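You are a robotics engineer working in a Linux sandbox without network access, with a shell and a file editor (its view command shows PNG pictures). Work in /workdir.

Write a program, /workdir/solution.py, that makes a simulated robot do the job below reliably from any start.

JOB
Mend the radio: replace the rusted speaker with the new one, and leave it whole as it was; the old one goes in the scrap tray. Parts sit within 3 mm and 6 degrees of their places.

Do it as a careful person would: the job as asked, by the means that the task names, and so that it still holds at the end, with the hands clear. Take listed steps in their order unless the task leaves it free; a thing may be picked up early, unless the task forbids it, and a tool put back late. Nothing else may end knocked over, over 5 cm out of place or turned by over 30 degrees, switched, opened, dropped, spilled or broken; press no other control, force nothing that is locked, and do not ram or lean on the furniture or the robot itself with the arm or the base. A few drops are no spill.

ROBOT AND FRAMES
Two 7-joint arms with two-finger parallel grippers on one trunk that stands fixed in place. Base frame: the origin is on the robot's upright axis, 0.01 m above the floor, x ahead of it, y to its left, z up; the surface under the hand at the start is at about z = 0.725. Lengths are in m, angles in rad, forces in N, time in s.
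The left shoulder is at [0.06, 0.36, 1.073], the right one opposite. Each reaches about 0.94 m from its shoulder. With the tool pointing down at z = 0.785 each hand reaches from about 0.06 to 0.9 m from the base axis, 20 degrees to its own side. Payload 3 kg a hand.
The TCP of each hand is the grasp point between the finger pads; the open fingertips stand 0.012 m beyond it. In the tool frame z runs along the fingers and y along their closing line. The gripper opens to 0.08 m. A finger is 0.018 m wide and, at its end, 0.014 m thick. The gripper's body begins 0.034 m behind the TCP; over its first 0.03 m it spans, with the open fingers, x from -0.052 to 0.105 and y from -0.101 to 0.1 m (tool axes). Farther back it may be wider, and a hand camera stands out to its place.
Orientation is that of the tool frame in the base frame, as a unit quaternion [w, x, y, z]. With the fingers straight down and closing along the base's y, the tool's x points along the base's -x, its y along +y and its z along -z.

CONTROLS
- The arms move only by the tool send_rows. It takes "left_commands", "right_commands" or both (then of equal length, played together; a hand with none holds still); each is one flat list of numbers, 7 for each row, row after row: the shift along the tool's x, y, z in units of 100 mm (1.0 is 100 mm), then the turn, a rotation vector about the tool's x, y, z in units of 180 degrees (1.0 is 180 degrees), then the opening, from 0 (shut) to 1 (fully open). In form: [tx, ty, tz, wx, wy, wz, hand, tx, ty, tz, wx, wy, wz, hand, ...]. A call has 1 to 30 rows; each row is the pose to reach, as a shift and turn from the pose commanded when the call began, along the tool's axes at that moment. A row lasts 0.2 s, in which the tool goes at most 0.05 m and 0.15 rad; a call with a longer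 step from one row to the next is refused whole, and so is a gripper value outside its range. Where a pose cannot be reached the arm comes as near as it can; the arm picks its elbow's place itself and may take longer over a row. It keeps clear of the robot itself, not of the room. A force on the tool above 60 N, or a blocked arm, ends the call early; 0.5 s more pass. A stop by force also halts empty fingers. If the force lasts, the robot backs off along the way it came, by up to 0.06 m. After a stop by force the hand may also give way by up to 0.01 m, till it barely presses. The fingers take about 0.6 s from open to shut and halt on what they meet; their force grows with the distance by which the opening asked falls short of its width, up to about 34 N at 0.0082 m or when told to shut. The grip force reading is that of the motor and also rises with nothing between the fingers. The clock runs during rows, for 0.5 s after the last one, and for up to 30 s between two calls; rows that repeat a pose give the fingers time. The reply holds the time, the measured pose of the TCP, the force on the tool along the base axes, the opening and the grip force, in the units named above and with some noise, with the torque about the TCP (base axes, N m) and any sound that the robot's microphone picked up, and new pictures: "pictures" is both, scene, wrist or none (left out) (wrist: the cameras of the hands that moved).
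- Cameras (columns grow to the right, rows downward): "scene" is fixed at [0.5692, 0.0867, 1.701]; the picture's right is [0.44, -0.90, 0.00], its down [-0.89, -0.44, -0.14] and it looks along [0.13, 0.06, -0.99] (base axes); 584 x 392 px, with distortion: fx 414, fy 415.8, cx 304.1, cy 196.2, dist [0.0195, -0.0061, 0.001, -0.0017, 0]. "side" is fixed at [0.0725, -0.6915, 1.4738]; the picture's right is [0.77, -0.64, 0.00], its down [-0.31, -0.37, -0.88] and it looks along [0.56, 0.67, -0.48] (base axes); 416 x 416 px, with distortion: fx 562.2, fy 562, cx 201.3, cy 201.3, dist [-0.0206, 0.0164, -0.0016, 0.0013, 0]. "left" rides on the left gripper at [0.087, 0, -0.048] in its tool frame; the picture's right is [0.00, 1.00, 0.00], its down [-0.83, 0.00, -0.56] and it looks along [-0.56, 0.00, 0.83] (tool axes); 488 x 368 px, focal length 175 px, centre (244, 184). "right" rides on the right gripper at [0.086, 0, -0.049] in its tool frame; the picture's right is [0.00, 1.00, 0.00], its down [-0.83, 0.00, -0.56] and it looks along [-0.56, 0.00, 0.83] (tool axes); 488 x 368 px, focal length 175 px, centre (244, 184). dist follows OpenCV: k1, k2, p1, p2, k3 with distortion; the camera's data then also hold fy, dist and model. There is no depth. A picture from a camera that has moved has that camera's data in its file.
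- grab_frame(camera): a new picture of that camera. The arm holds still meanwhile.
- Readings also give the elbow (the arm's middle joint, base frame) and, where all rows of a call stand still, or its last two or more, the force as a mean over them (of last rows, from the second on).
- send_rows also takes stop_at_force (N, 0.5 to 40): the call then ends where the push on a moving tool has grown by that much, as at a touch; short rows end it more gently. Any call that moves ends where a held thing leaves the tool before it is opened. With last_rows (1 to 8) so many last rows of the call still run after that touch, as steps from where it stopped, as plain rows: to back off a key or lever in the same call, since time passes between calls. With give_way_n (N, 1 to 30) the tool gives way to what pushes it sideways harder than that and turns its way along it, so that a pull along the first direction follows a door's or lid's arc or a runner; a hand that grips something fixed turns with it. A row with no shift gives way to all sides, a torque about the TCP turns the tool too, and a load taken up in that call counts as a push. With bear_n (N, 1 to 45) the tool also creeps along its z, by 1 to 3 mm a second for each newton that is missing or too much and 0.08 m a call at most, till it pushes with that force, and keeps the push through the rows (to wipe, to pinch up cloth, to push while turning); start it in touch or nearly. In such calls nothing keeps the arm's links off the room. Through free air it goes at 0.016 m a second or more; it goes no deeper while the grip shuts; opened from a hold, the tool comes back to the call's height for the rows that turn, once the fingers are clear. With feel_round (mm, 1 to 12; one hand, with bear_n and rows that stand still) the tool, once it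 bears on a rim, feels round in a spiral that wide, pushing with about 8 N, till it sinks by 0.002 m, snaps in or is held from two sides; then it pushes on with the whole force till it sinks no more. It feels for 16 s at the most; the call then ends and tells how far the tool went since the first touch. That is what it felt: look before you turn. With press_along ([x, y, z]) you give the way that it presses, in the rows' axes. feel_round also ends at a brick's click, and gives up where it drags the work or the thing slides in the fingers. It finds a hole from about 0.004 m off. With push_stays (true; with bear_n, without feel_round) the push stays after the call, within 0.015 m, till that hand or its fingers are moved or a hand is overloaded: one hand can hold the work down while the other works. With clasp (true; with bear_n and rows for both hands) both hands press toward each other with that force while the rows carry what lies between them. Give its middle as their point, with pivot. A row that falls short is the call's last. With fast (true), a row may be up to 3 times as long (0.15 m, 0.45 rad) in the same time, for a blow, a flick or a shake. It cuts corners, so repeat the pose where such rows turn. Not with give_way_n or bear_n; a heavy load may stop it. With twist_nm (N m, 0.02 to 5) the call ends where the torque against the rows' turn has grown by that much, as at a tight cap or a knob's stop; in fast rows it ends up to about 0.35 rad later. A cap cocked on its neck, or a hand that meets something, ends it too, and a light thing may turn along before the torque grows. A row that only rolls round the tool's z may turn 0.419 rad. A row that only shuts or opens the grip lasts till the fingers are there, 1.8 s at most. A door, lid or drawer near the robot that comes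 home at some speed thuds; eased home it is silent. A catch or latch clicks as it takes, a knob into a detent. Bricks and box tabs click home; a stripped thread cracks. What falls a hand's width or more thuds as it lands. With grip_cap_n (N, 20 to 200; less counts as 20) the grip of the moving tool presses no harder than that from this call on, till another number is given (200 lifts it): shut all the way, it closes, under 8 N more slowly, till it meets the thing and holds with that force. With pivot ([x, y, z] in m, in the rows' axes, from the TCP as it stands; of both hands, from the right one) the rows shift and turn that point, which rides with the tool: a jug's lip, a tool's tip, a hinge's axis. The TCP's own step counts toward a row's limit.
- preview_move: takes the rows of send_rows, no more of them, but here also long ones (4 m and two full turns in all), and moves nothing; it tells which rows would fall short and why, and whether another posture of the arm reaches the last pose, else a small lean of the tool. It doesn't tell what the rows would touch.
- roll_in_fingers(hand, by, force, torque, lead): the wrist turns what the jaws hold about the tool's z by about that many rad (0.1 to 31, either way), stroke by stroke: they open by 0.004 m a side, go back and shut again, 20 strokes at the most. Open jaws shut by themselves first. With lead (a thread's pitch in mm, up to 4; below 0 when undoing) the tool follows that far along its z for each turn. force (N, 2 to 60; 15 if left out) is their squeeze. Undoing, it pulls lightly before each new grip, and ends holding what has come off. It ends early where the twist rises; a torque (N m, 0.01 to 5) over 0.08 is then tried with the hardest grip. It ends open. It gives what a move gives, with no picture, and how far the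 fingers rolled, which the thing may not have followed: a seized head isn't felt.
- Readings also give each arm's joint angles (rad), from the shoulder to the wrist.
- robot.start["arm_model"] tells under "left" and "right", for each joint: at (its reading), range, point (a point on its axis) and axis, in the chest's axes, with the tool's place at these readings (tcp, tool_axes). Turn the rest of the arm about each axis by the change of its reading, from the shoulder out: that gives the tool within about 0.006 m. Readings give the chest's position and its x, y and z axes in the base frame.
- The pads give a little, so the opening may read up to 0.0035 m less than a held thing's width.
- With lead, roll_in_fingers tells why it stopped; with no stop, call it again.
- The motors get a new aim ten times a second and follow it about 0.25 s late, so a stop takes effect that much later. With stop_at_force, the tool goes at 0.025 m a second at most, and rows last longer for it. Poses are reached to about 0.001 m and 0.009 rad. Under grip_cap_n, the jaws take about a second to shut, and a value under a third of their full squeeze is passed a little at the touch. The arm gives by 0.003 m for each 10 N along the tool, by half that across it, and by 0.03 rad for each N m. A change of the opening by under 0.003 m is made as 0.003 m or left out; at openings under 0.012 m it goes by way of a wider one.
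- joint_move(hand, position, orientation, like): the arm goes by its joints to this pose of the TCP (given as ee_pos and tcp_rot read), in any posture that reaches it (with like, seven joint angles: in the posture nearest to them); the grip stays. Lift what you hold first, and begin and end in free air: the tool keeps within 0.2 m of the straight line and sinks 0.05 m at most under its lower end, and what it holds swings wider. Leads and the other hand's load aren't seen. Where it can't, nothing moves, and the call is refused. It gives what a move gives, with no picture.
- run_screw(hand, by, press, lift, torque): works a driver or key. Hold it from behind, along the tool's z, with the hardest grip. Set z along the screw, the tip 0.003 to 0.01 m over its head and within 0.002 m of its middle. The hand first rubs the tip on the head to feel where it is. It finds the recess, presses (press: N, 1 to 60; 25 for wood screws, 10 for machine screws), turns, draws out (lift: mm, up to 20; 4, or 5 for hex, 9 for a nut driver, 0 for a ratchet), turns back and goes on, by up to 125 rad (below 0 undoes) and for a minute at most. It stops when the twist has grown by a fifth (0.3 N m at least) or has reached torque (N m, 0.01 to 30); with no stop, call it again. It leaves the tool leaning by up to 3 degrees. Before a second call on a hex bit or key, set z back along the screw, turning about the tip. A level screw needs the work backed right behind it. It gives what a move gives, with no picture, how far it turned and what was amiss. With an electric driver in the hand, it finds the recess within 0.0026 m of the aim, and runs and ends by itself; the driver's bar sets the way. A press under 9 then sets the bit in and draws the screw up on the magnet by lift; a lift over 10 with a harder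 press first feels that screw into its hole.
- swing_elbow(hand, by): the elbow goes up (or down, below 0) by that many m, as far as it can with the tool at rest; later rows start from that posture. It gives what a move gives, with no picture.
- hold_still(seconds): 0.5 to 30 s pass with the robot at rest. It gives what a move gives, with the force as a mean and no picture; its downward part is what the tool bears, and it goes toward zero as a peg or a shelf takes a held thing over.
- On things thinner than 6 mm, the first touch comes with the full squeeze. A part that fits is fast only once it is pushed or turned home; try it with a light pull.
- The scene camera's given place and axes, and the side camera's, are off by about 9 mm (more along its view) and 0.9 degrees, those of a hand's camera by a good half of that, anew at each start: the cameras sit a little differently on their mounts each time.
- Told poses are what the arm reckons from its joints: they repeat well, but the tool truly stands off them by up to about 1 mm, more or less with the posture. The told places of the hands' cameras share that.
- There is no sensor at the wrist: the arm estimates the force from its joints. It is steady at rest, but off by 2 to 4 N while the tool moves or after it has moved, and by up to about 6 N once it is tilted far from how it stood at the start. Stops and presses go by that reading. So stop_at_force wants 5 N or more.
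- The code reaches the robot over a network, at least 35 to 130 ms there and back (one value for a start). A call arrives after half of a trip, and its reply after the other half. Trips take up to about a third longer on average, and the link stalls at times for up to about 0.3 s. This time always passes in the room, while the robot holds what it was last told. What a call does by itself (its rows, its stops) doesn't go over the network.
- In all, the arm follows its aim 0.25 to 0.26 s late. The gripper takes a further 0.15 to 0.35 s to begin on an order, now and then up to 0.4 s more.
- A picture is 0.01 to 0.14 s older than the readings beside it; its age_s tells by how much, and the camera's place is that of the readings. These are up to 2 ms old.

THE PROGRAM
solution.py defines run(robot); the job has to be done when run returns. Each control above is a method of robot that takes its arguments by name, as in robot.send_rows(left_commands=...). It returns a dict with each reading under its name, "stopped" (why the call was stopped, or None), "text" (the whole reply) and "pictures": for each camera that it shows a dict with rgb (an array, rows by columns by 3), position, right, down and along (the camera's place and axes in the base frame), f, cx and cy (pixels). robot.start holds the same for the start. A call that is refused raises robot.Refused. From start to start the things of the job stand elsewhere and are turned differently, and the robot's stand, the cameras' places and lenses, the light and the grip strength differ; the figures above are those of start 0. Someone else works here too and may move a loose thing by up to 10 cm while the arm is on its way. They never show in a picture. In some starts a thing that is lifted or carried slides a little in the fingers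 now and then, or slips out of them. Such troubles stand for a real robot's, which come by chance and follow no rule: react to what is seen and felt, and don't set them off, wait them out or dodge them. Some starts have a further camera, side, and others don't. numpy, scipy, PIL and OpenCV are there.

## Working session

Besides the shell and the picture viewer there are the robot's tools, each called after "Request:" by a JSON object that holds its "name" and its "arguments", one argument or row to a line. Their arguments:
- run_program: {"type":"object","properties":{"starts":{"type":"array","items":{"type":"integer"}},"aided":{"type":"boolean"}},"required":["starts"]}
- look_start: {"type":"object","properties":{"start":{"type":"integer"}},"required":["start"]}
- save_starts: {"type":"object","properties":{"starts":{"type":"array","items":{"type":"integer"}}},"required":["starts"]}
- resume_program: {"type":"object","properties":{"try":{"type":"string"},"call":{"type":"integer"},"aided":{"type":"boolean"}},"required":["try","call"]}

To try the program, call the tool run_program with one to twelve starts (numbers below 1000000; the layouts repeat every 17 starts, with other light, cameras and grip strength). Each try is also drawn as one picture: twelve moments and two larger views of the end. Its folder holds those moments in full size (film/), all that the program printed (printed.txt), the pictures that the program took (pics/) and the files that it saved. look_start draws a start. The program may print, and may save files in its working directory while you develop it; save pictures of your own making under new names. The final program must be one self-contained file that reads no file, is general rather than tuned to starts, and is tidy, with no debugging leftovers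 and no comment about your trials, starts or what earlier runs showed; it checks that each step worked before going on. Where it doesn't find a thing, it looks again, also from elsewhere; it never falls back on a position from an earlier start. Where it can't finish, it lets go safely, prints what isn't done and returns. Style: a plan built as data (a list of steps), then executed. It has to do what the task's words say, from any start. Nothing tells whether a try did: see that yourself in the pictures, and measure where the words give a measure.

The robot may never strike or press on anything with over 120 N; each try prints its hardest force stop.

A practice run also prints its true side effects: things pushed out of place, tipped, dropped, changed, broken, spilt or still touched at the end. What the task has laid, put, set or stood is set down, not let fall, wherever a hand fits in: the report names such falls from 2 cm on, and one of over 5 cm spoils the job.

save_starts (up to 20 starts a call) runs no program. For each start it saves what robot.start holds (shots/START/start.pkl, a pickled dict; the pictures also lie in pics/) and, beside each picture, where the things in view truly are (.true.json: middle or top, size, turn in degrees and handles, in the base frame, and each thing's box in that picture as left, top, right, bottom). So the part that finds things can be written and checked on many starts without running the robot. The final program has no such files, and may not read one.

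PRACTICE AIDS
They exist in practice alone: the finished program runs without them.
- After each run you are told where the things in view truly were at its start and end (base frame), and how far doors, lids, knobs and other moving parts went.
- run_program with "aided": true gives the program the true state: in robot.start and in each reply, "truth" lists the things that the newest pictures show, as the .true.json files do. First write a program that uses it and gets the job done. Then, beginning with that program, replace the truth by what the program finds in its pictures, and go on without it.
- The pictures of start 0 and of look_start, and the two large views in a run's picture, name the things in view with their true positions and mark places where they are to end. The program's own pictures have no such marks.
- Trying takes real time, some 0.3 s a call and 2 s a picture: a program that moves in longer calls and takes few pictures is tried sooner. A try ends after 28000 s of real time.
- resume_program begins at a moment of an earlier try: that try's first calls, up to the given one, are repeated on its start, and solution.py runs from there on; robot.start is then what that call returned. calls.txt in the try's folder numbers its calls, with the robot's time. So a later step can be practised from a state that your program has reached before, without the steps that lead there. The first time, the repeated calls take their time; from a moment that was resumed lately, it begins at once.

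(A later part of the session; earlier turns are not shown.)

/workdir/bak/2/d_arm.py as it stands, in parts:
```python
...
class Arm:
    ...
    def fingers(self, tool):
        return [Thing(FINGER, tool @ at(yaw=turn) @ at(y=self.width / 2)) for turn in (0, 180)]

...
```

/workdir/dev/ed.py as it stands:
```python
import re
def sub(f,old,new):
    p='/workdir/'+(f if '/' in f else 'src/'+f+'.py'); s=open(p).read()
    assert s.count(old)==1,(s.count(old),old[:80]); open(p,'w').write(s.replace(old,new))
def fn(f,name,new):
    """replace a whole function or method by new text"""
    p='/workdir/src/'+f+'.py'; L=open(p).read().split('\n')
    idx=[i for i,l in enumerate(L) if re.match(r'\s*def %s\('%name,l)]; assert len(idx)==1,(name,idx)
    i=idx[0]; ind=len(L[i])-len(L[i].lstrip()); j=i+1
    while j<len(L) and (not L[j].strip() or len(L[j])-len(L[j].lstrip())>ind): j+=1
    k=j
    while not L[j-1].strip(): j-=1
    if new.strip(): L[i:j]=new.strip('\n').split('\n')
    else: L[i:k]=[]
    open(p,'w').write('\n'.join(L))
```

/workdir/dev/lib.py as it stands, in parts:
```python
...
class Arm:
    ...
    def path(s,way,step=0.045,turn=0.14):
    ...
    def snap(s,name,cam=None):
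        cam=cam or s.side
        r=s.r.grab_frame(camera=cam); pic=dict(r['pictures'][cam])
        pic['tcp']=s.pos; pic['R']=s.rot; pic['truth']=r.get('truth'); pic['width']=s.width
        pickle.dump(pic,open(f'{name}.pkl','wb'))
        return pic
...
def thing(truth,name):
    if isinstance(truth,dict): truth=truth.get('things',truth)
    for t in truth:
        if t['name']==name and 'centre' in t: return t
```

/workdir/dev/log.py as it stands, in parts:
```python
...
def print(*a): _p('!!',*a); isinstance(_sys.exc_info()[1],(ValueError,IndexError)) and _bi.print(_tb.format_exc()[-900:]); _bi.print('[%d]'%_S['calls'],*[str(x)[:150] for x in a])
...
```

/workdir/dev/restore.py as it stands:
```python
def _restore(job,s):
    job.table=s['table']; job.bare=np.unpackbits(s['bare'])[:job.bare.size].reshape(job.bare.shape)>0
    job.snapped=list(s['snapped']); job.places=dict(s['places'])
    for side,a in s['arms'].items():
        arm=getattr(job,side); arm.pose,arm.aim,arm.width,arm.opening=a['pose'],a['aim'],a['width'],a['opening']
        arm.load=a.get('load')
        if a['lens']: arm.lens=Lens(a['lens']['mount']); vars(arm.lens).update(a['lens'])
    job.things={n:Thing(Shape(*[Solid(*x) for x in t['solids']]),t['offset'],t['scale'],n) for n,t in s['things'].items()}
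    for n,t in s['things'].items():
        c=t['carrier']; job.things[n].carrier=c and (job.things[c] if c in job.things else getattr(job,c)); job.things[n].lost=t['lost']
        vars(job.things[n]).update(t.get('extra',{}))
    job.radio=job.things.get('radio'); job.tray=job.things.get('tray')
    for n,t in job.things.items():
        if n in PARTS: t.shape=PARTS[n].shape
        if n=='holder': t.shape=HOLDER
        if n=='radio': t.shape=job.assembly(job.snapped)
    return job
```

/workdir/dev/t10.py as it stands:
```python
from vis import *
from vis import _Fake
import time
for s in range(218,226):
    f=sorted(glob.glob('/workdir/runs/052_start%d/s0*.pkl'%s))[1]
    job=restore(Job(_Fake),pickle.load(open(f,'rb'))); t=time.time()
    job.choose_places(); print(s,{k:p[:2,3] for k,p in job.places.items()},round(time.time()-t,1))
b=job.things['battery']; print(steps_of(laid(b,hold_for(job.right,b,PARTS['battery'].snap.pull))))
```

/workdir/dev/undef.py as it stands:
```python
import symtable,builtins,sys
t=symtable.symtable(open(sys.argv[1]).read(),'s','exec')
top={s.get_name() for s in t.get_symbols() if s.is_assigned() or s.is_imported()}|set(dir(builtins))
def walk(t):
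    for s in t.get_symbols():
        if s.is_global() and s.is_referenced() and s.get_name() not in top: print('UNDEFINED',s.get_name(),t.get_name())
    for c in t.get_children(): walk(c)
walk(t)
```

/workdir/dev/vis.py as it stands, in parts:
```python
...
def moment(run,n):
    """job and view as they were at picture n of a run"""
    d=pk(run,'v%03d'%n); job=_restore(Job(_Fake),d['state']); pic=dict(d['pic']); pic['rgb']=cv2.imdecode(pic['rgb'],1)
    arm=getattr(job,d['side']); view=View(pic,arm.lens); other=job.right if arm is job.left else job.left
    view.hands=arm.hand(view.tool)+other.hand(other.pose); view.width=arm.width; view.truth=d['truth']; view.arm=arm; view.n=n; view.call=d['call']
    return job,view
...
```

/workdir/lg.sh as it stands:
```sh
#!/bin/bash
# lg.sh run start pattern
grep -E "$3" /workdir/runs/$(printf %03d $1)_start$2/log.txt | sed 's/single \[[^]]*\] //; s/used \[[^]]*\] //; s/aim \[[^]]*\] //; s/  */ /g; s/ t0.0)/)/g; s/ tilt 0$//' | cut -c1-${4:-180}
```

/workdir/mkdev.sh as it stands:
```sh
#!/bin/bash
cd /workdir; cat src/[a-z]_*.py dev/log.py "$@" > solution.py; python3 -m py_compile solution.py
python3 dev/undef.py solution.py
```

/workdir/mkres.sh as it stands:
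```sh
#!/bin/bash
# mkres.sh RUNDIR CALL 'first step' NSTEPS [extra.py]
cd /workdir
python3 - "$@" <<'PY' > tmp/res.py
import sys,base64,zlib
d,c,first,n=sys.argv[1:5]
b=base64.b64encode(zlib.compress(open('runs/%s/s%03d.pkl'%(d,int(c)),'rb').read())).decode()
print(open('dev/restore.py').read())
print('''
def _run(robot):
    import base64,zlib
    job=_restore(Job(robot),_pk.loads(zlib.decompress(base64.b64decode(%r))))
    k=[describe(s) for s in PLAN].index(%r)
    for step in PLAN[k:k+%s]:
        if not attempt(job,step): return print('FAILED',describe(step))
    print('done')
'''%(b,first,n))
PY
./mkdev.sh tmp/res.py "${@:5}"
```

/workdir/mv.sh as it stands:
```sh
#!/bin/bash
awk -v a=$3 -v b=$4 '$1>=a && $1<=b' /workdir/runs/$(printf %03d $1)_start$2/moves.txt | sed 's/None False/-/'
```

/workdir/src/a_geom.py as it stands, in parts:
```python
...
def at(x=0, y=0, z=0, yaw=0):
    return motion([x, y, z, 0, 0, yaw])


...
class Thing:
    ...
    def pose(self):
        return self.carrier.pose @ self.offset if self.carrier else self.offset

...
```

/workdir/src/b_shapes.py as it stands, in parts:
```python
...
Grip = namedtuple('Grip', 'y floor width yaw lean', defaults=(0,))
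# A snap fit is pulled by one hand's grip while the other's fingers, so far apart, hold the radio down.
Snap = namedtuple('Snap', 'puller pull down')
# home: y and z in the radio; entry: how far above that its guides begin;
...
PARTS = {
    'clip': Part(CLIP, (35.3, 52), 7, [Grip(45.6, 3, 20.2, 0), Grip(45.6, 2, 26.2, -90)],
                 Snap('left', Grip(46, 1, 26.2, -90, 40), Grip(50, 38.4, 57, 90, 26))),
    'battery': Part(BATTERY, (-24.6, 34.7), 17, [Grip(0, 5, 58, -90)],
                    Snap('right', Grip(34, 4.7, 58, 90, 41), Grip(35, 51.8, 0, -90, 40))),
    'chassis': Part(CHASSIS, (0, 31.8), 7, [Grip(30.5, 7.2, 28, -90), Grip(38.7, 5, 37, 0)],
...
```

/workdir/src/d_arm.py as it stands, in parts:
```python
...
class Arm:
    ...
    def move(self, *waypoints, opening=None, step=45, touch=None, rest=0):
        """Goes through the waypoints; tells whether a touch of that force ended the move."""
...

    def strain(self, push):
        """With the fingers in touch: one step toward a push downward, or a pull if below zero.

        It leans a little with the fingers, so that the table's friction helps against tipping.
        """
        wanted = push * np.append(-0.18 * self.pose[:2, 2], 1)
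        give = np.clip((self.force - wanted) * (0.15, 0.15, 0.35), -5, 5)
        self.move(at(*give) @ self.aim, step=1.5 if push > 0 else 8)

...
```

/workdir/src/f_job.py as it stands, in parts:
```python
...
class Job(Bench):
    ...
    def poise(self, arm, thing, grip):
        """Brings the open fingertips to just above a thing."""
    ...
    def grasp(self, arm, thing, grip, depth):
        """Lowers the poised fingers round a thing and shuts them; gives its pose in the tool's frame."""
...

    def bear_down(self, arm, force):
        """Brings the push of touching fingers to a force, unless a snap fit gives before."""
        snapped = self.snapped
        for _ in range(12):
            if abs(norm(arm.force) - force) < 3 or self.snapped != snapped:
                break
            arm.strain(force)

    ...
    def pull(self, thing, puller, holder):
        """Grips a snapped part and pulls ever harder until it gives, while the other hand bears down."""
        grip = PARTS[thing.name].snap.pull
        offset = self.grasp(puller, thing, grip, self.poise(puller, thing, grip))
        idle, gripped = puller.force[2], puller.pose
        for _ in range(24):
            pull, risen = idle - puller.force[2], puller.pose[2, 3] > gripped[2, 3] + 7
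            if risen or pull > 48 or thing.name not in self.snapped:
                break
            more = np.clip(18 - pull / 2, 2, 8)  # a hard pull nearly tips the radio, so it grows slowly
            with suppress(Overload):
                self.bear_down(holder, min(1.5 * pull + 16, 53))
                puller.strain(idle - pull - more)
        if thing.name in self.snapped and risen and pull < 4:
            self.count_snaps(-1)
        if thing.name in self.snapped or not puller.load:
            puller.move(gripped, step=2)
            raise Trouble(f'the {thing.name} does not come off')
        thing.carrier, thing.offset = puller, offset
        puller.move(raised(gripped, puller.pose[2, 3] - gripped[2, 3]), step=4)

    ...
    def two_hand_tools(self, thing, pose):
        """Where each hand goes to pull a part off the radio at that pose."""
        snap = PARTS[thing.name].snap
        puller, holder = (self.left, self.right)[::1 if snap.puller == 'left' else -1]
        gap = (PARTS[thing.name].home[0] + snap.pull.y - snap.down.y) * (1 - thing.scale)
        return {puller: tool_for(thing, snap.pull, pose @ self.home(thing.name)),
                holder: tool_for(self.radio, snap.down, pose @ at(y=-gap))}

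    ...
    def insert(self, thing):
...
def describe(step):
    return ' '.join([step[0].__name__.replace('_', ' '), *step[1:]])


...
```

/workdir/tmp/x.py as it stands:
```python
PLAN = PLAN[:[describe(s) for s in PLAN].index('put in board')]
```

```bash
cd /workdir && ./mv.sh 80 2001 107 135 | sed -E 's/ j .*//; s/ y-?[0-9.]+ t/ t/g; s/ - aim//; s/pose //' | cut -c1-150; python3 - <<'EOF'
import sys; sys.path.insert(0,'/workdir/dev')
from vis import *
for r in ((80,2001),(80,2003),(77,908431),(73,300)):
    job,view=moment(r,40); print(r,round(job.radio.scale,3),round(job.table,1))
EOF
```

```text
107 right poise 1 (669.8 122.7 834.1 t41.0) (670.1 122.6 834.8 t41.0) F -2 -0 1.3 w 76.0
108 right poise 5 9 False aim (669.7 122.8 810.0 t41.0) (669.8 122.9 810.5 t41.0) F -1 -0 0.8 w 76.0
109 right rise 6 7 False aim (669.7 122.7 793.9 t41.0) (669.9 122.3 794.3 t41.0) F -0 -1 0.4 w 76.0
110 right open_to 2 (669.7 122.6 793.9 t41.0) (669.7 122.4 794.0 t41.0) F -0 -1 0.8 w 59.8
111 left strain 3 (670.7 147.9 800.4 t40.0) (670.8 148.6 804.8 t39.8) F -2 -0 13.1 w 0.0
112 right strain 1 (669.8 122.4 795.8 t41.0) (669.7 122.4 794.1 t41.0) F 2 -0 -6.2 w 59.8 | (670.8 148.6 804.8 t39.8) F -2 -0 13
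113 left strain 4 (670.4 147.4 795.7 t40.0) (670.9 148.5 804.7 t39.9) F -6 2 25.3 w 0.0
114 right strain 1 (670.3 122.1 798.4 t41.0) (669.8 122.2 794.0 t41.1) F 4 2 -10.2 w 59.8 | (671.0 148.4 804.7 t39.9) F -6 2 26
115 left strain 2 (669.5 147.2 793.2 t40.0) (671.0 148.3 804.7 t39.9) F -5 1 29.9 w 0.0 | (669.8 122.1 794.0 t41.0) F 4 2 -10
116 right strain 1 (670.9 122.1 801.2 t41.0) (669.9 122.1 794.1 t41.0) F 3 1 -15.4 w 59.8 | (671.0 148.3 804.7 t39.9) F -5 1 30
117 left strain 3 (668.7 146.6 789.7 t40.0) (671.0 148.2 804.7 t39.9) F -6 1 39.3 w 0.0 | (669.9 122.0 794.0 t41.0) F 4 1 -16
118 right strain 1 (671.5 121.9 804.0 t41.0) (669.9 121.9 794.1 t41.1) F 6 2 -20.7 w 59.8 | (671.2 148.0 804.7 t39.9) F -6 1 40
119 left strain 3 (667.7 146.0 786.7 t40.0) (671.1 147.9 804.6 t39.9) F -6 2 46.4 w 0.0 | (669.9 121.8 794.0 t41.1) F 6 2 -21
120 right strain 1 (672.4 121.7 806.3 t41.0) (669.8 122.0 794.0 t41.0) F 5 1 -24.3 w 59.8 | (671.2 147.8 804.6 t39.9) F -6 2 46
121 left strain 2 (666.8 145.3 784.4 t40.0) (671.2 147.7 804.6 t39.9) F -5 2 50.7 w 0.0 | (669.8 121.9 793.9 t41.1) F 5 1 -24
122 right strain 1 (673.1 121.4 808.2 t41.0) (669.8 121.9 794.0 t41.0) F 3 1 -27.1 w 59.8 | (671.2 147.6 804.6 t39.9) F -5 2 51
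123 right strain 1 (673.5 121.0 809.7 t41.0) (669.9 121.8 794.0 t41.0) F 3 2 -29.0 w 59.8 | (671.3 147.6 804.6 t39.9) F -5 2 51
124 right strain 1 (674.0 120.7 810.7 t41.0) (669.9 121.7 794.0 t41.0) F 5 4 -32.7 w 59.8 | (671.3 147.5 804.6 t39.9) F -5 2 51
125 right strain 1 (674.6 120.6 811.4 t41.0) (670.1 121.5 794.0 t40.9) F 2 2 -31.7 w 59.8 | (671.5 147.3 804.7 t40.0) F -4 1 51
126 right strain 1 (675.0 120.3 812.1 t41.0) (670.3 121.1 794.1 t40.9) F 2 2 -33.5 w 59.8 | (671.6 147.2 804.7 t40.0) F -4 1 51
127 right strain 1 (675.3 120.0 812.8 t41.0) (670.4 121.0 794.1 t40.9) F 3 2 -35.1 w 59.8 | (671.7 147.1 804.8 t40.0) F -4 1 51
128 right strain 1 (675.7 119.8 813.5 t41.0) (670.4 120.9 794.1 t40.9) F 3 2 -35.3 w 59.8 | (671.7 147.0 804.8 t40.0) F -4 0 51
129 right strain 1 (676.2 119.5 814.2 t41.0) (670.5 120.7 794.2 t40.7) F 3 4 -36.6 w 59.8 | (671.8 146.8 804.8 t40.0) F -4 0 51
130 right strain 1 (676.6 119.4 814.9 t41.0) (670.8 120.6 794.3 t40.7) F 1 2 -36.2 w 59.8 | (671.7 146.8 804.5 t40.0) F -3 -0 51
131 right strain 1 (676.8 119.1 815.6 t41.0) (671.0 120.9 794.4 t40.6) F 2 3 -37.8 w 59.8 | (671.8 146.7 804.6 t40.0) F -3 -0 51
133 right pull 2 (669.3 122.4 803.0 t41.0) (668.5 122.3 801.4 t41.1) F -0 -2 -1.3 w 59.8
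134 left pull_off 1 (670.9 148.4 806.3 t40.0) (671.9 148.5 805.7 t40.1) F 2 0 0.8 w 0.0
135 left open_to 2 (671.1 148.4 806.1 t40.0) (671.4 148.4 805.6 t40.1) F 1 2 1.8 w 10.0
(80, 2001) 1.056 735.9
(80, 2003) 1.055 743.6
(77, 908431) 0.966 736.7
(73, 300) 0.991 740.9
```

```bash
cd /workdir && awk '$1>=96 && $1<=200 {printf "%s:%.1f%s ", $1, $2-p, ($4=="grab_frame"?"G":""); } {p=$2}' runs/079_start2001/calls.txt; echo; cat > solution.py <<'EOF'
def run(robot):
    s=robot.start
    print(s['stopped'], [l for l in s['text'].split('\n') if 'heard' in l])
    for h in ('left','right'): print(h,s[h+'_ee_pos'],s[h+'_wrist_force'],s[h+'_grip_width'],s[h+'_gripper_force'])
EOF
```

```text
96:1.6 97:0.1G 98:4.3 99:0.1G 100:4.1 101:2.4 102:5.2 103:1.9 104:1.7 105:0.8 106:1.6 107:1.8 108:2.0 109:1.4 110:0.8 111:1.2 112:0.8 113:1.1 114:0.8 115:1.0 116:0.8 117:1.2 118:0.8 119:1.1 120:0.8 121:0.8 122:0.8 123:0.8 124:0.7 125:0.8 126:0.8 127:0.8 128:0.8 129:0.8 130:1.1 131:0.8 132:1.2 133:0.8 134:1.4 135:0.7 136:1.2 137:0.8 138:1.1 139:0.8 140:0.8 141:0.8 142:0.8 143:0.7 144:2.4 145:1.4 146:1.2 147:1.8 148:3.1 149:1.7 150:1.3 151:1.9 152:2.1 153:1.4 154:3.2 155:1.5 156:1.6 157:3.6 158:3.8 159:0.1G 160:4.2 161:2.1 162:4.4 163:2.1 164:1.7 165:0.8 166:1.6 167:1.8 168:1.8 169:1.4 170:0.8 171:1.0 172:0.7 173:1.2 174:0.8 175:1.2 176:0.7 177:1.2 178:0.8 179:1.0 180:0.7 181:1.0 182:0.8 183:0.8 184:0.8 185:0.8 186:0.8 187:0.7 188:0.8 189:1.0 190:1.5 191:0.8 192:1.3 193:1.7 194:2.7 195:1.2 196:1.2 197:1.2 198:2.6 199:1.0 200:0.9 
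```

```bash
cd /workdir && cat > dev/x_splay.py <<'EOF'
def _strain(self, push):
    slant = SL[0] if push < 0 else SL[1]
    wanted = push * np.append(-slant * self.pose[:2, 2], 1)
    give = np.clip((self.force - wanted) * (0.15, 0.15, 0.35), -5, 5)
    self.move(at(*give) @ self.aim, step=1.5 if push > 0 else 8)
_strain.__code__ = _strain.__code__.replace(co_name='strain')
Arm.strain = _strain
Job.make_handy = lambda self, name: None
EOF
echo "SL=(0.6,-0.15)" > tmp/x.py; ./mkres.sh 080_start2001 99 'take out battery' 1 dev/x_splay.py tmp/x.py
cat > pm.sh <<'EOF'
#!/bin/bash
# pm.sh run start n : the last n strains and what follows
f=/workdir/runs/$(printf %03d $1)_start$2
k=$(grep -n ' strain ' $f/moves.txt | tail -1 | cut -d: -f1)
sed -n "$((k-$3+1)),$((k+1))p" $f/moves.txt | sed -E 's/None False//; s/ j .*//; s/ y-?[0-9.]+ t/ t/g; s/ aim//; s/pose //' | cut -c1-150
grep -h 'text:.*\(limit\|pop\)' $f/log.txt | cut -c1-130
EOF
chmod +x pm.sh
```

```text
(no output)
```

Request:
{"name": "resume_program", "arguments": {
  "try": "080_start2001",
  "call": 99
}}

```text
start 2001: the program ran to its end; ended at 225 s after 37 calls; force stops 0; side effects: mend battery is still touched; picture: runs/081_start2001/film.png
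truly, at the start (base frame, m): new speaker middle [0.651, 0.037, 0.742], turned -125.0 degrees; radio chassis middle [0.79, 0.207, 0.787], turned -92.0 degrees; flat battery pack middle [0.789, 0.181, 0.789], turned -92.0 degrees; belt clip middle [0.791, 0.245, 0.805], turned -92.0 degrees; scrap tray top [0.698, 0.431, 0.739], turned -92.0 degrees; log book middle [0.599, -0.277, 0.744], turned -88.0 degrees; scrap tray middle [0.698, 0.431, 0.746], turned -92.0 degrees
truly, at the end (base frame, m): new speaker middle [0.644, 0.32, 0.742], turned -125.0 degrees; radio chassis middle [0.67, 0.113, 0.779], turned -92.0 degrees; flat battery pack middle [0.669, 0.088, 0.813], turned -92.0 degrees; belt clip middle [0.604, 0.432, 0.742], turned -92.0 degrees; scrap tray top [0.698, 0.431, 0.739], turned -92.0 degrees; radio housing middle [0.671, 0.169, 0.766], turned -92.0 degrees; scrap tray middle [0.698, 0.431, 0.746], turned -92.0 degrees; radio service leaflet middle [0.966, 0.214, 0.863], turned -101.0 degrees; log book middle [0.599, -0.277, 0.744], turned -88.0 degrees
[37] done
calls 37 pics 1 sim 225 real 73
```

```bash
cd /workdir && ./pm.sh 81 2001 7
```

```text
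25 right strain 1  (674.1 118.3 810.9 t41.0) (669.3 122.3 794.2 t40.9) F 6 10 -32.4 w 59.8 | (670.7 147.8 804.5 t40.3) F -3 -5 51
26 right strain 1  (674.8 117.8 811.6 t41.0) (669.3 122.2 794.2 t40.9) F 3 10 -31.8 w 59.8 | (670.7 147.7 804.5 t40.3) F -3 -5 51
27 right strain 1  (675.3 117.4 812.3 t41.0) (669.4 122.1 794.2 t41.0) F 3 10 -33.2 w 59.8 | (670.7 147.6 804.5 t40.4) F -3 -5 51
28 right strain 1  (675.7 116.9 813.0 t41.0) (669.4 121.9 794.2 t41.0) F 4 12 -35.1 w 59.8 | (670.8 147.5 804.5 t40.4) F -3 -5 51
29 right strain 1  (676.2 116.6 813.7 t41.0) (669.4 121.8 794.2 t41.0) F 4 12 -35.1 w 59.8 | (670.7 147.3 804.8 t40.3) F -3 -6 51
30 right strain 1  (676.7 116.2 814.4 t41.0) (669.6 121.5 794.5 t40.9) F 2 11 -36.2 w 59.8 | (670.8 147.2 804.9 t40.4) F -2 -6 51
31 right strain 1  (677.2 115.3 815.7 t41.0) (677.9 114.7 817.0 t41.0) F -2 -1 -0.6 w 59.8 | (670.9 147.3 804.8 t40.3) F -0 -6 49
32 right pull 3  (669.4 123.0 817.1 t41.0) (669.7 122.8 817.3 t41.1) F -2 -0 -0.9 w 59.8 | (671.2 147.8 804.8 t40.4) F -1 -6 48
  31       text: ['heard: pop']
```

```bash
cd /workdir && cat > tmp/e.py <<'EOF'
import sys
sys.path.insert(0,'/workdir/dev')
from ed import *
sub('d_arm', '''    def strain(self, push):
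        """With the fingers in touch: one step toward a push downward, or a pull if below zero.

        It leans a little with the fingers, so that the table's friction helps against tipping.
        """
        wanted = push * np.append(-0.18 * self.pose[:2, 2], 1)''', '''    def strain(self, push, slant):
        """With the fingers in touch: one step toward a push downward, or a pull if below zero.

        The slant is the share of the fingers' lean that the force takes on.
        """
        wanted = push * np.append(-slant * self.pose[:2, 2], 1)''')
sub('b_shapes', """Snap = namedtuple('Snap', 'puller pull down')""",
"""# Pull and push are slanted, so that the table's friction helps against tipping and, in the battery's case,
# so that the part springs past the holding fingers.
Snap = namedtuple('Snap', 'puller pull down pull_slant down_slant', defaults=(0.18, 0.18))""")
sub('b_shapes', "Grip(35, 51.8, 0, -90, 40))),", "Grip(35, 51.8, 0, -90, 40), 0.6, -0.15)),")
sub('f_job', "def bear_down(self, arm, force):", "def bear_down(self, arm, force, slant=0):")
sub('f_job', "arm.strain(force)", "arm.strain(force, slant)")
sub('f_job', "self.bear_down(holder, min(1.5 * pull + 16, 53))", "self.bear_down(holder, min(1.5 * pull + 16, 53), snap.down_slant)")
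sub('f_job', "puller.strain(idle - pull - more)", "puller.strain(idle - pull - more, snap.pull_slant)")
sub('f_job', """        grip = PARTS[thing.name].snap.pull
        offset = self.grasp(puller, thing, grip, self.poise(puller, thing, grip))""", """        snap = PARTS[thing.name].snap
        offset = self.grasp(puller, thing, snap.pull, self.poise(puller, thing, snap.pull))""")
sub('f_job', "for _ in range(24):", "for _ in range(45):")
EOF
python3 tmp/e.py; grep -n "bear_down\|strain" dev/log.py | cut -c1-170; grep "POP battery -\(3\|2[89]\)" runs/06[59]_*/log.txt runs/07[0-3]_*/log.txt | sed 's/runs.//; s/.log.txt.*battery//' | tr '\n' ' '; cat > tmp/x.py <<'EOF'
PLAN = PLAN[:[describe(s) for s in PLAN].index('take out chassis')]
EOF
./mkdev.sh tmp/x.py
```

```text
93:_wrap(Job,'bear_down',lambda job,r,c,arm,f:f==54 and _p('bear_down',arm.side,'%.1f'%arm.push,job.snapped))
065_start267 -3.2 065_start273 -32.3 065_start276 -3.0 069_start117 -29.8 069_start126 -32.1 069_start208 -32.2 069_start215 -34.3 069_start230 -36.1 069_start241 -31.5 069_start255 -31.0 069_start273 -30.6 070_start278 -33.1 070_start279 -29.7 071_start287 -33.0 071_start290 -3.2 072_start287 -31.6 072_start293 -28.1 073_start299 -31.2 073_start304 -34.7 
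```

```bash
cd /workdir && sed -i "93s/arm,f:/arm,f,*a:/" dev/log.py && ./mkdev.sh tmp/x.py; (cd dev; python3 t10.py | tail -1)
```

```text
[-0.   -0.42  6.45 -2.73  0.   -0.  ]
```

Request:
{"name": "run_program", "arguments": {
  "starts": [2001,908431,230,215,304,287,273,2003],
  "aided": true
}}

```text
start 2001: the program ran to its end; ended at 233 s after 141 calls; force stops 0; side effects: mend case was pushed out of place; picture: runs/082_start2001/film.png
truly, at the start (base frame, m): new speaker middle [0.651, 0.037, 0.742], turned -125.0 degrees; radio chassis middle [0.79, 0.207, 0.787], turned -92.0 degrees; flat battery pack middle [0.789, 0.181, 0.789], turned -92.0 degrees; belt clip middle [0.791, 0.245, 0.805], turned -92.0 degrees; scrap tray top [0.698, 0.431, 0.739], turned -92.0 degrees; log book middle [0.599, -0.277, 0.744], turned -88.0 degrees; scrap tray middle [0.698, 0.431, 0.746], turned -92.0 degrees
truly, at the end (base frame, m): new speaker middle [0.644, 0.32, 0.742], turned -125.0 degrees; radio chassis middle [0.67, 0.111, 0.779], turned -92.0 degrees; flat battery pack middle [0.612, -0.055, 0.744], turned -93.0 degrees; belt clip middle [0.603, 0.432, 0.742], turned -92.0 degrees; scrap tray top [0.698, 0.431, 0.739], turned -92.0 degrees; radio housing middle [0.67, 0.167, 0.766], turned -92.0 degrees; scrap tray middle [0.698, 0.431, 0.746], turned -92.0 degrees; yellow t-shirt middle [0.784, -0.412, 0.74], its own corners (two of the hem, then the upper outer ends) [[1.004, -0.14, 0.737], [0.988, -0.638, 0.737], [0.648, -0.775, 0.738], [0.941, -0.12, 0.738]], the middle of its top edge [0.915, -0.504, 0.741], 61% lying open; radio service leaflet middle [0.966, 0.214, 0.863], turned -101.0 degrees
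[141] The radio is mended.
calls 141 pics 28 sim 233 real 268

start 908431: the program ran to its end; ended at 244 s after 146 calls; force stops 0; side effects: mend case was pushed out of place; picture: runs/082_start908431/film.png
truly, at the start (base frame, m): new speaker middle [0.824, -0.044, 0.743], turned -110.0 degrees; radio chassis middle [0.807, 0.122, 0.784], turned -99.0 degrees; flat battery pack middle [0.803, 0.098, 0.786], turned -99.0 degrees; belt clip middle [0.812, 0.156, 0.8], turned -99.0 degrees; scrap tray top [0.742, 0.355, 0.74], turned -99.0 degrees; scrap tray middle [0.742, 0.355, 0.747], turned -99.0 degrees; log book middle [0.558, -0.335, 0.745], turned -95.0 degrees
truly, at the end (base frame, m): new speaker middle [0.604, 0.032, 0.743], turned -110.0 degrees; radio chassis middle [0.692, 0.087, 0.776], turned -98.0 degrees; flat battery pack middle [0.644, -0.064, 0.744], turned -99.0 degrees; belt clip middle [0.62, 0.192, 0.742], turned -99.0 degrees; scrap tray top [0.742, 0.355, 0.74], turned -99.0 degrees; radio housing middle [0.698, 0.138, 0.765], turned -98.0 degrees; scrap tray middle [0.742, 0.355, 0.747], turned -99.0 degrees; radio service leaflet middle [1.051, 0.115, 0.876], turned -97.0 degrees; yellow t-shirt middle [0.725, -0.492, 0.741], its own corners (two of the hem, then the upper outer ends) [[0.977, -0.249, 0.738], [0.899, -0.741, 0.738], [0.545, -0.835, 0.739], [0.917, -0.221, 0.739]], the middle of its top edge [0.843, -0.599, 0.742], 61% lying open
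[146] The radio is mended.
calls 146 pics 28 sim 244 real 278

start 230: the program ran to its end; ended at 235 s after 143 calls; force stops 0; side effects: mend case was pushed out of place; picture: runs/082_start230/film.png
truly, at the start (base frame, m): new speaker middle [0.715, -0.094, 0.747], turned -84.0 degrees; radio chassis middle [0.816, 0.146, 0.79], turned -98.0 degrees; flat battery pack middle [0.813, 0.122, 0.791], turned -98.0 degrees; belt clip middle [0.821, 0.181, 0.806], turned -98.0 degrees; scrap tray top [0.746, 0.377, 0.745], turned -98.0 degrees; log book middle [0.578, -0.316, 0.75], turned -94.0 degrees; scrap tray middle [0.746, 0.377, 0.753], turned -98.0 degrees
truly, at the end (base frame, m): new speaker middle [0.587, -0.137, 0.747], turned -84.0 degrees; radio chassis middle [0.695, 0.088, 0.782], turned -97.0 degrees; flat battery pack middle [0.669, -0.064, 0.749], turned -98.0 degrees; belt clip middle [0.629, 0.224, 0.747], turned -98.0 degrees; scrap tray top [0.746, 0.377, 0.745], turned -98.0 degrees; radio housing middle [0.7, 0.14, 0.77], turned -97.0 degrees; scrap tray middle [0.746, 0.377, 0.753], turned -98.0 degrees; log book middle [0.578, -0.316, 0.75], turned -94.0 degrees; yellow t-shirt middle [0.749, -0.469, 0.746], its own corners (two of the hem, then the upper outer ends) [[0.995, -0.221, 0.743], [0.929, -0.714, 0.743], [0.577, -0.817, 0.744], [0.934, -0.194, 0.744]], the middle of its top edge [0.87, -0.574, 0.747], 61% lying open; radio service leaflet middle [1.029, 0.214, 0.866], turned -81.0 degrees
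[143] The radio is mended.
calls 143 pics 28 sim 235 real 274

start 215: the program ran to its end; ended at 233 s after 147 calls; force stops 0; side effects: mend case was pushed out of place; picture: runs/082_start215/film.png
truly, at the start (base frame, m): new speaker middle [0.766, 0.021, 0.747], turned -94.0 degrees; radio chassis middle [0.788, 0.271, 0.789], turned -88.0 degrees; flat battery pack middle [0.789, 0.247, 0.791], turned -88.0 degrees; belt clip middle [0.787, 0.306, 0.806], turned -88.0 degrees; scrap tray top [0.681, 0.488, 0.744], turned -88.0 degrees; log book middle [0.629, -0.224, 0.75], turned -84.0 degrees; scrap tray middle [0.681, 0.488, 0.751], turned -88.0 degrees; radio housing middle [0.785, 0.324, 0.777], turned -88.0 degrees
truly, at the end (base frame, m): new speaker middle [0.62, -0.103, 0.747], turned -95.0 degrees; radio chassis middle [0.652, 0.136, 0.781], turned -88.0 degrees; flat battery pack middle [0.732, 0.009, 0.749], turned -88.0 degrees; belt clip middle [0.588, 0.417, 0.746], turned -89.0 degrees; scrap tray top [0.681, 0.488, 0.744], turned -88.0 degrees; radio housing middle [0.649, 0.189, 0.769], turned -88.0 degrees; scrap tray middle [0.681, 0.488, 0.751], turned -88.0 degrees; log book middle [0.629, -0.224, 0.75], turned -84.0 degrees; yellow t-shirt middle [0.823, -0.347, 0.745], its own corners (two of the hem, then the upper outer ends) [[1.025, -0.061, 0.742], [1.041, -0.559, 0.742], [0.711, -0.718, 0.744], [0.96, -0.045, 0.743]], the middle of its top edge [0.96, -0.43, 0.746], 61% lying open
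[139] UNWIND left [-0.89, 0.264, 0.7] [-0.846, 0.255, 0.654]
[147] The radio is mended.
calls 147 pics 28 sim 233 real 443

start 304: the program ran to its end; ended at 247 s after 145 calls; force stops 0; side effects: mend case was pushed out of place; picture: runs/082_start304/film.png
truly, at the start (base frame, m): new speaker middle [0.735, -0.079, 0.741], turned -118.0 degrees; radio chassis middle [0.815, 0.149, 0.781], turned -96.0 degrees; flat battery pack middle [0.813, 0.126, 0.783], turned -96.0 degrees; belt clip middle [0.819, 0.182, 0.797], turned -96.0 degrees; scrap tray top [0.739, 0.378, 0.738], turned -96.0 degrees; log book middle [0.589, -0.32, 0.743], turned -92.0 degrees; scrap tray middle [0.739, 0.378, 0.745], turned -96.0 degrees; radio housing middle [0.819, 0.199, 0.77], turned -96.0 degrees; yellow t-shirt middle [0.764, -0.468, 0.739], its own corners (two of the hem, then the upper outer ends) [[1.003, -0.213, 0.736], [0.95, -0.708, 0.736], [0.601, -0.82, 0.737], [0.942, -0.188, 0.737]], the middle of its top edge [0.887, -0.569, 0.74], 61% lying open
truly, at the end (base frame, m): new speaker middle [0.596, -0.129, 0.741], turned -117.0 degrees; radio chassis middle [0.693, 0.088, 0.773], turned -96.0 degrees; flat battery pack middle [0.676, -0.047, 0.742], turned -96.0 degrees; belt clip middle [0.62, 0.185, 0.74], turned -97.0 degrees; scrap tray top [0.739, 0.378, 0.738], turned -96.0 degrees; radio housing middle [0.697, 0.138, 0.762], turned -96.0 degrees; scrap tray middle [0.739, 0.378, 0.745], turned -96.0 degrees; log book middle [0.589, -0.32, 0.743], turned -92.0 degrees; yellow t-shirt middle [0.764, -0.468, 0.739], its own corners (two of the hem, then the upper outer ends) [[1.003, -0.213, 0.736], [0.95, -0.708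, 0.736], [0.601, -0.82, 0.737], [0.942, -0.188, 0.737]], the middle of its top edge [0.887, -0.569, 0.74], 61% lying open
[145] The radio is mended.
calls 145 pics 28 sim 246 real 279

start 287: the program ran to its end; ended at 235 s after 145 calls; force stops 0; side effects: mend case was pushed out of place; picture: runs/082_start287/film.png
truly, at the start (base frame, m): new speaker middle [0.735, -0.078, 0.741], turned -118.0 degrees; radio chassis middle [0.815, 0.149, 0.781], turned -96.0 degrees; flat battery pack middle [0.813, 0.126, 0.783], turned -96.0 degrees; belt clip middle [0.819, 0.183, 0.797], turned -96.0 degrees; scrap tray top [0.739, 0.379, 0.738], turned -96.0 degrees; log book middle [0.589, -0.319, 0.743], turned -92.0 degrees; scrap tray middle [0.739, 0.379, 0.745], turned -96.0 degrees
truly, at the end (base frame, m): new speaker middle [0.596, -0.12, 0.741], turned -118.0 degrees; radio chassis middle [0.693, 0.086, 0.773], turned -96.0 degrees; flat battery pack middle [0.677, -0.048, 0.742], turned -96.0 degrees; belt clip middle [0.621, 0.184, 0.74], turned -96.0 degrees; scrap tray top [0.739, 0.379, 0.738], turned -96.0 degrees; radio housing middle [0.697, 0.136, 0.762], turned -96.0 degrees; scrap tray middle [0.739, 0.379, 0.745], turned -96.0 degrees; log book middle [0.589, -0.319, 0.743], turned -92.0 degrees; yellow t-shirt middle [0.764, -0.468, 0.739], its own corners (two of the hem, then the upper outer ends) [[1.003, -0.213, 0.736], [0.95, -0.708, 0.736], [0.601, -0.82, 0.737], [0.942, -0.188, 0.737]], the middle of its top edge [0.888, -0.569, 0.74], 61% lying open
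[145] The radio is mended.
calls 145 pics 28 sim 234 real 267

start 273: the program ran to its end; ended at 223 s after 142 calls; force stops 1, the hardest at 91 N; side effects: mend case was pushed out of place; picture: runs/082_start273/film.png
truly, at the start (base frame, m): new speaker middle [0.667, 0.008, 0.735], turned -93.0 degrees; radio chassis middle [0.81, 0.152, 0.775], turned -96.0 degrees; flat battery pack middle [0.808, 0.129, 0.776], turned -96.0 degrees; belt clip middle [0.813, 0.184, 0.79], turned -96.0 degrees; scrap tray top [0.732, 0.38, 0.733], turned -96.0 degrees; scrap tray middle [0.732, 0.38, 0.741], turned -96.0 degrees; log book middle [0.587, -0.319, 0.738], turned -92.0 degrees
truly, at the end (base frame, m): new speaker middle [0.603, 0.008, 0.735], turned -93.0 degrees; radio chassis middle [0.698, 0.09, 0.767], turned -94.0 degrees; flat battery pack middle [0.627, -0.087, 0.737], turned -96.0 degrees; belt clip middle [0.62, 0.183, 0.735], turned -96.0 degrees; scrap tray top [0.732, 0.38, 0.733], turned -96.0 degrees; radio housing middle [0.7, 0.139, 0.756], turned -94.0 degrees; scrap tray middle [0.732, 0.38, 0.741], turned -96.0 degrees; yellow t-shirt middle [0.763, -0.466, 0.734], its own corners (two of the hem, then the upper outer ends) [[1.001, -0.209, 0.731], [0.951, -0.705, 0.731], [0.603, -0.819, 0.732], [0.94, -0.185, 0.732]], the middle of its top edge [0.888, -0.566, 0.735], 61% lying open
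[142] The radio is mended.
calls 142 pics 28 sim 223 real 257

start 2003: the program ran to its end; ended at 222 s after 125 calls; force stops 0; side effects: mend case was pushed out of place; picture: runs/082_start2003/film.png
truly, at the start (base frame, m): new speaker middle [0.641, 0.07, 0.75], turned -82.0 degrees; radio chassis middle [0.786, 0.219, 0.795], turned -92.0 degrees; flat battery pack middle [0.785, 0.193, 0.797], turned -92.0 degrees; belt clip middle [0.788, 0.256, 0.813], turned -92.0 degrees; scrap tray top [0.695, 0.443, 0.747], turned -92.0 degrees; scrap tray middle [0.695, 0.443, 0.755], turned -92.0 degrees
truly, at the end (base frame, m): new speaker middle [0.597, -0.128, 0.75], turned -82.0 degrees; radio chassis middle [0.661, 0.129, 0.787], turned -92.0 degrees; flat battery pack middle [0.66, -0.023, 0.752], turned -92.0 degrees; belt clip middle [0.603, 0.44, 0.75], turned -92.0 degrees; scrap tray top [0.695, 0.443, 0.747], turned -92.0 degrees; radio housing middle [0.662, 0.184, 0.774], turned -92.0 degrees; scrap tray middle [0.695, 0.443, 0.755], turned -92.0 degrees; yellow t-shirt middle [0.777, -0.4, 0.748], its own corners (two of the hem, then the upper outer ends) [[0.999, -0.13, 0.745], [0.979, -0.627, 0.745], [0.639, -0.762, 0.746], [0.936, -0.109, 0.746]], the middle of its top edge [0.907, -0.493, 0.749], 61% lying open; radio service leaflet middle [1.057, 0.159, 0.866], turned -101.0 degrees
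[125] The radio is mended.
calls 125 pics 28 sim 222 real 250
```

```bash
cd /workdir && for s in 2001 908431 230 215 304 287 273 2003; do echo $s; ./pm.sh 82 $s 2 | grep -v "text: \['heard: pop'\]"; done
```

```text
2001
127 right strain 1  (676.9 115.0 814.2 t41.0) (669.2 120.7 794.1 t40.9) F 3 12 -36.3 w 59.8 | (670.0 146.5 804.4 t40.6) F -4 -8 51
128 right strain 1  (677.3 114.4 815.0 t41.0) (677.5 114.1 815.4 t41.1) F -2 0 -1.4 w 59.8 | (670.1 146.5 804.4 t40.5) F -3 -7 49
129 right pull 4  (668.6 122.6 815.8 t41.1) (668.5 122.2 816.6 t41.1) F -3 -0 -1.0 w 59.8 | (670.4 147.0 804.4 t40.4) F -2 -7 48
908431
132 right strain 1  (701.1 87.4 812.7 t40.9) (694.3 92.4 791.5 t40.5) F 3 11 -37.0 w 55.1 | (698.0 117.8 800.9 t40.6) F -5 -9 50
133 right strain 1  (701.2 86.9 813.9 t41.0) (701.0 87.2 815.0 t41.0) F -0 -2 -1.8 w 55.1 | (699.8 120.1 800.5 t40.3) F 1 -8 48
134 right pull 4  (694.5 97.0 815.1 t40.9) (694.4 97.1 815.4 t41.0) F -1 -1 -1.0 w 55.1 | (699.9 120.5 800.5 t40.3) F 2 -7 47
230
129 right strain 1  (701.5 90.6 813.8 t40.8) (695.0 96.5 795.4 t40.7) F 3 10 -34.1 w 55.9 | (697.8 122.9 805.7 t40.7) F -4 -5 52
130 right strain 1  (701.7 89.6 814.7 t40.8) (701.7 88.9 815.3 t40.9) F 2 -1 -2.3 w 55.9 | (697.9 123.0 805.7 t40.6) F -1 -5 50
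131 right pull 3  (694.6 97.1 815.3 t40.7) (694.8 97.0 815.4 t40.8) F 2 -2 -2.5 w 55.9 | (697.9 123.0 805.7 t40.6) F -1 -5 50
215
132 right strain 1  (659.4 139.1 812.8 t40.9) (651.7 144.1 794.6 t40.8) F 3 10 -35.0 w 56.9 | (651.7 170.7 806.5 t40.6) F -3 -7 50
133 right strain 1  (660.1 138.2 814.9 t40.8) (660.7 137.8 818.2 t40.8) F 2 -1 0.0 w 56.9 | (651.7 170.7 806.4 t40.4) F -1 -6 49
134 right pull 3  (651.4 145.5 818.1 t40.8) (651.3 145.5 817.7 t40.9) F 1 -1 -2.6 w 56.9 | (651.8 170.9 806.4 t40.4) F -1 -6 49
304
131 right strain 1  (700.6 90.0 806.5 t41.0) (693.5 95.2 787.7 t40.9) F 4 9 -32.0 w 53.6 | (696.7 121.1 797.8 t40.3) F -4 -6 51
132 right strain 1  (701.1 89.2 807.3 t41.0) (701.2 88.9 807.7 t41.0) F 1 1 -1.1 w 53.6 | (696.8 121.0 797.8 t40.4) F -2 -6 49
133 right pull 3  (694.0 96.1 808.1 t41.0) (694.2 96.1 808.9 t41.0) F 1 -0 -0.3 w 53.6 | (696.8 121.1 797.8 t40.4) F -2 -6 49
287
131 right strain 1  (700.7 89.6 805.8 t41.0) (694.6 94.7 787.5 t40.9) F 5 9 -32.4 w 53.3 | (696.5 120.1 797.2 t40.5) F -5 -5 50
132 right strain 1  (701.5 88.9 806.9 t41.0) (702.3 88.7 807.8 t41.0) F -0 -2 0.0 w 53.3 | (696.5 119.7 797.1 t40.6) F -2 -7 48
133 right pull 3  (694.6 96.9 808.0 t41.0) (694.4 97.1 808.3 t41.1) F 1 -3 0.2 w 53.3 | (696.7 120.2 797.1 t40.5) F -2 -3 49
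273
127 right strain 1  (700.5 92.0 802.0 t41.0) (693.5 97.0 782.2 t40.7) F 4 12 -33.7 w 52.1 | (696.2 122.8 791.1 t40.5) F -3 -5 51
128 right strain 1  (700.9 91.7 802.7 t41.0) (693.5 97.0 782.1 t40.7) F 4 11 -33.7 w 52.1 | (696.0 122.5 791.1 t40.6) F -4 -5 51
130 right pull 1  (693.5 97.9 787.7 t41.1) (693.3 98.8 786.6 t41.1) F -1 -1 -2.3 w 52.1
 129       text: ['heard: pop', 'stopped in row 1 (left hand): the force on the tool passed its limit at 91 N (the readings are fr
2003
111 left strain 3  (661.8 164.3 804.4 t40.0) (662.7 163.1 812.5 t39.9) F -2 -1 19.8 w 0.0
112 right strain 1  (662.1 136.2 807.0 t41.1) (661.9 136.3 806.6 t41.1) F -0 1 -2.4 w 59.7 | (662.7 163.1 812.5 t40.1) F -2 -1 20
113 right pull 1  (661.5 137.5 806.7 t41.1) (661.5 137.3 806.9 t41.1) F 0 0 -2.0 w 59.7 | (662.7 163.1 812.5 t40.1) F -2 -1 20
```

```bash
cd /workdir; ls; ls src bak; cat mkfinal.sh mkdev.sh mkres.sh; ./lg.sh 82 273 STEP
```

```text
__pycache__
bak
dev
lg.sh
mk.sh
mkdev.sh
mkfinal.sh
mkres.sh
mv.sh
pics
pm.sh
runs
shots
solution.py
src
start0
tmp
tools.py
bak:
1
10
11
12
13
14
2
3
4
5
6
7
8
9
final_24of24.py
final_b.py

src:
a_geom.py
b_shapes.py
c_vision.py
d_arm.py
e_bench.py
e_search.py
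e_spinch.py
f_job.py
#!/bin/bash
cd /workdir; cat src/[a-z]_*.py > solution.py; python3 -m py_compile solution.py
python3 dev/undef.py solution.py
#!/bin/bash
cd /workdir; cat src/[a-z]_*.py dev/log.py "$@" > solution.py; python3 -m py_compile solution.py
python3 dev/undef.py solution.py
#!/bin/bash
# mkres.sh RUNDIR CALL 'first step' NSTEPS [extra.py]
cd /workdir
python3 - "$@" <<'PY' > tmp/res.py
import sys,base64,zlib
d,c,first,n=sys.argv[1:5]
b=base64.b64encode(zlib.compress(open('runs/%s/s%03d.pkl'%(d,int(c)),'rb').read())).decode()
print(open('dev/restore.py').read())
print('''
def _run(robot):
    import base64,zlib
    job=_restore(Job(robot),_pk.loads(zlib.decompress(base64.b64decode(%r))))
    k=[describe(s) for s in PLAN].index(%r)
    for step in PLAN[k:k+%s]:
        if not attempt(job,step): return print('FAILED',describe(step))
    print('done')
'''%(b,first,n))
PY
./mkdev.sh tmp/res.py "${@:5}"
 0 == STEP survey t=0 real 0 cpu 0 rss 87 87
 31 == STEP choose places t=48 real 49 cpu 8 rss 295 295
 31 == STEP make handy new speaker t=48 real 49 cpu 8 rss 380 295
 46 == STEP radio to work place t=73 real 70 cpu 9 rss 380 295
 61 == STEP measure again t=97 real 98 cpu 10 rss 380 307
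 69 == STEP take out clip t=108 real 109 cpu 11 rss 380 307
 96 == STEP take out battery t=157 real 171 cpu 12 rss 380 307
```

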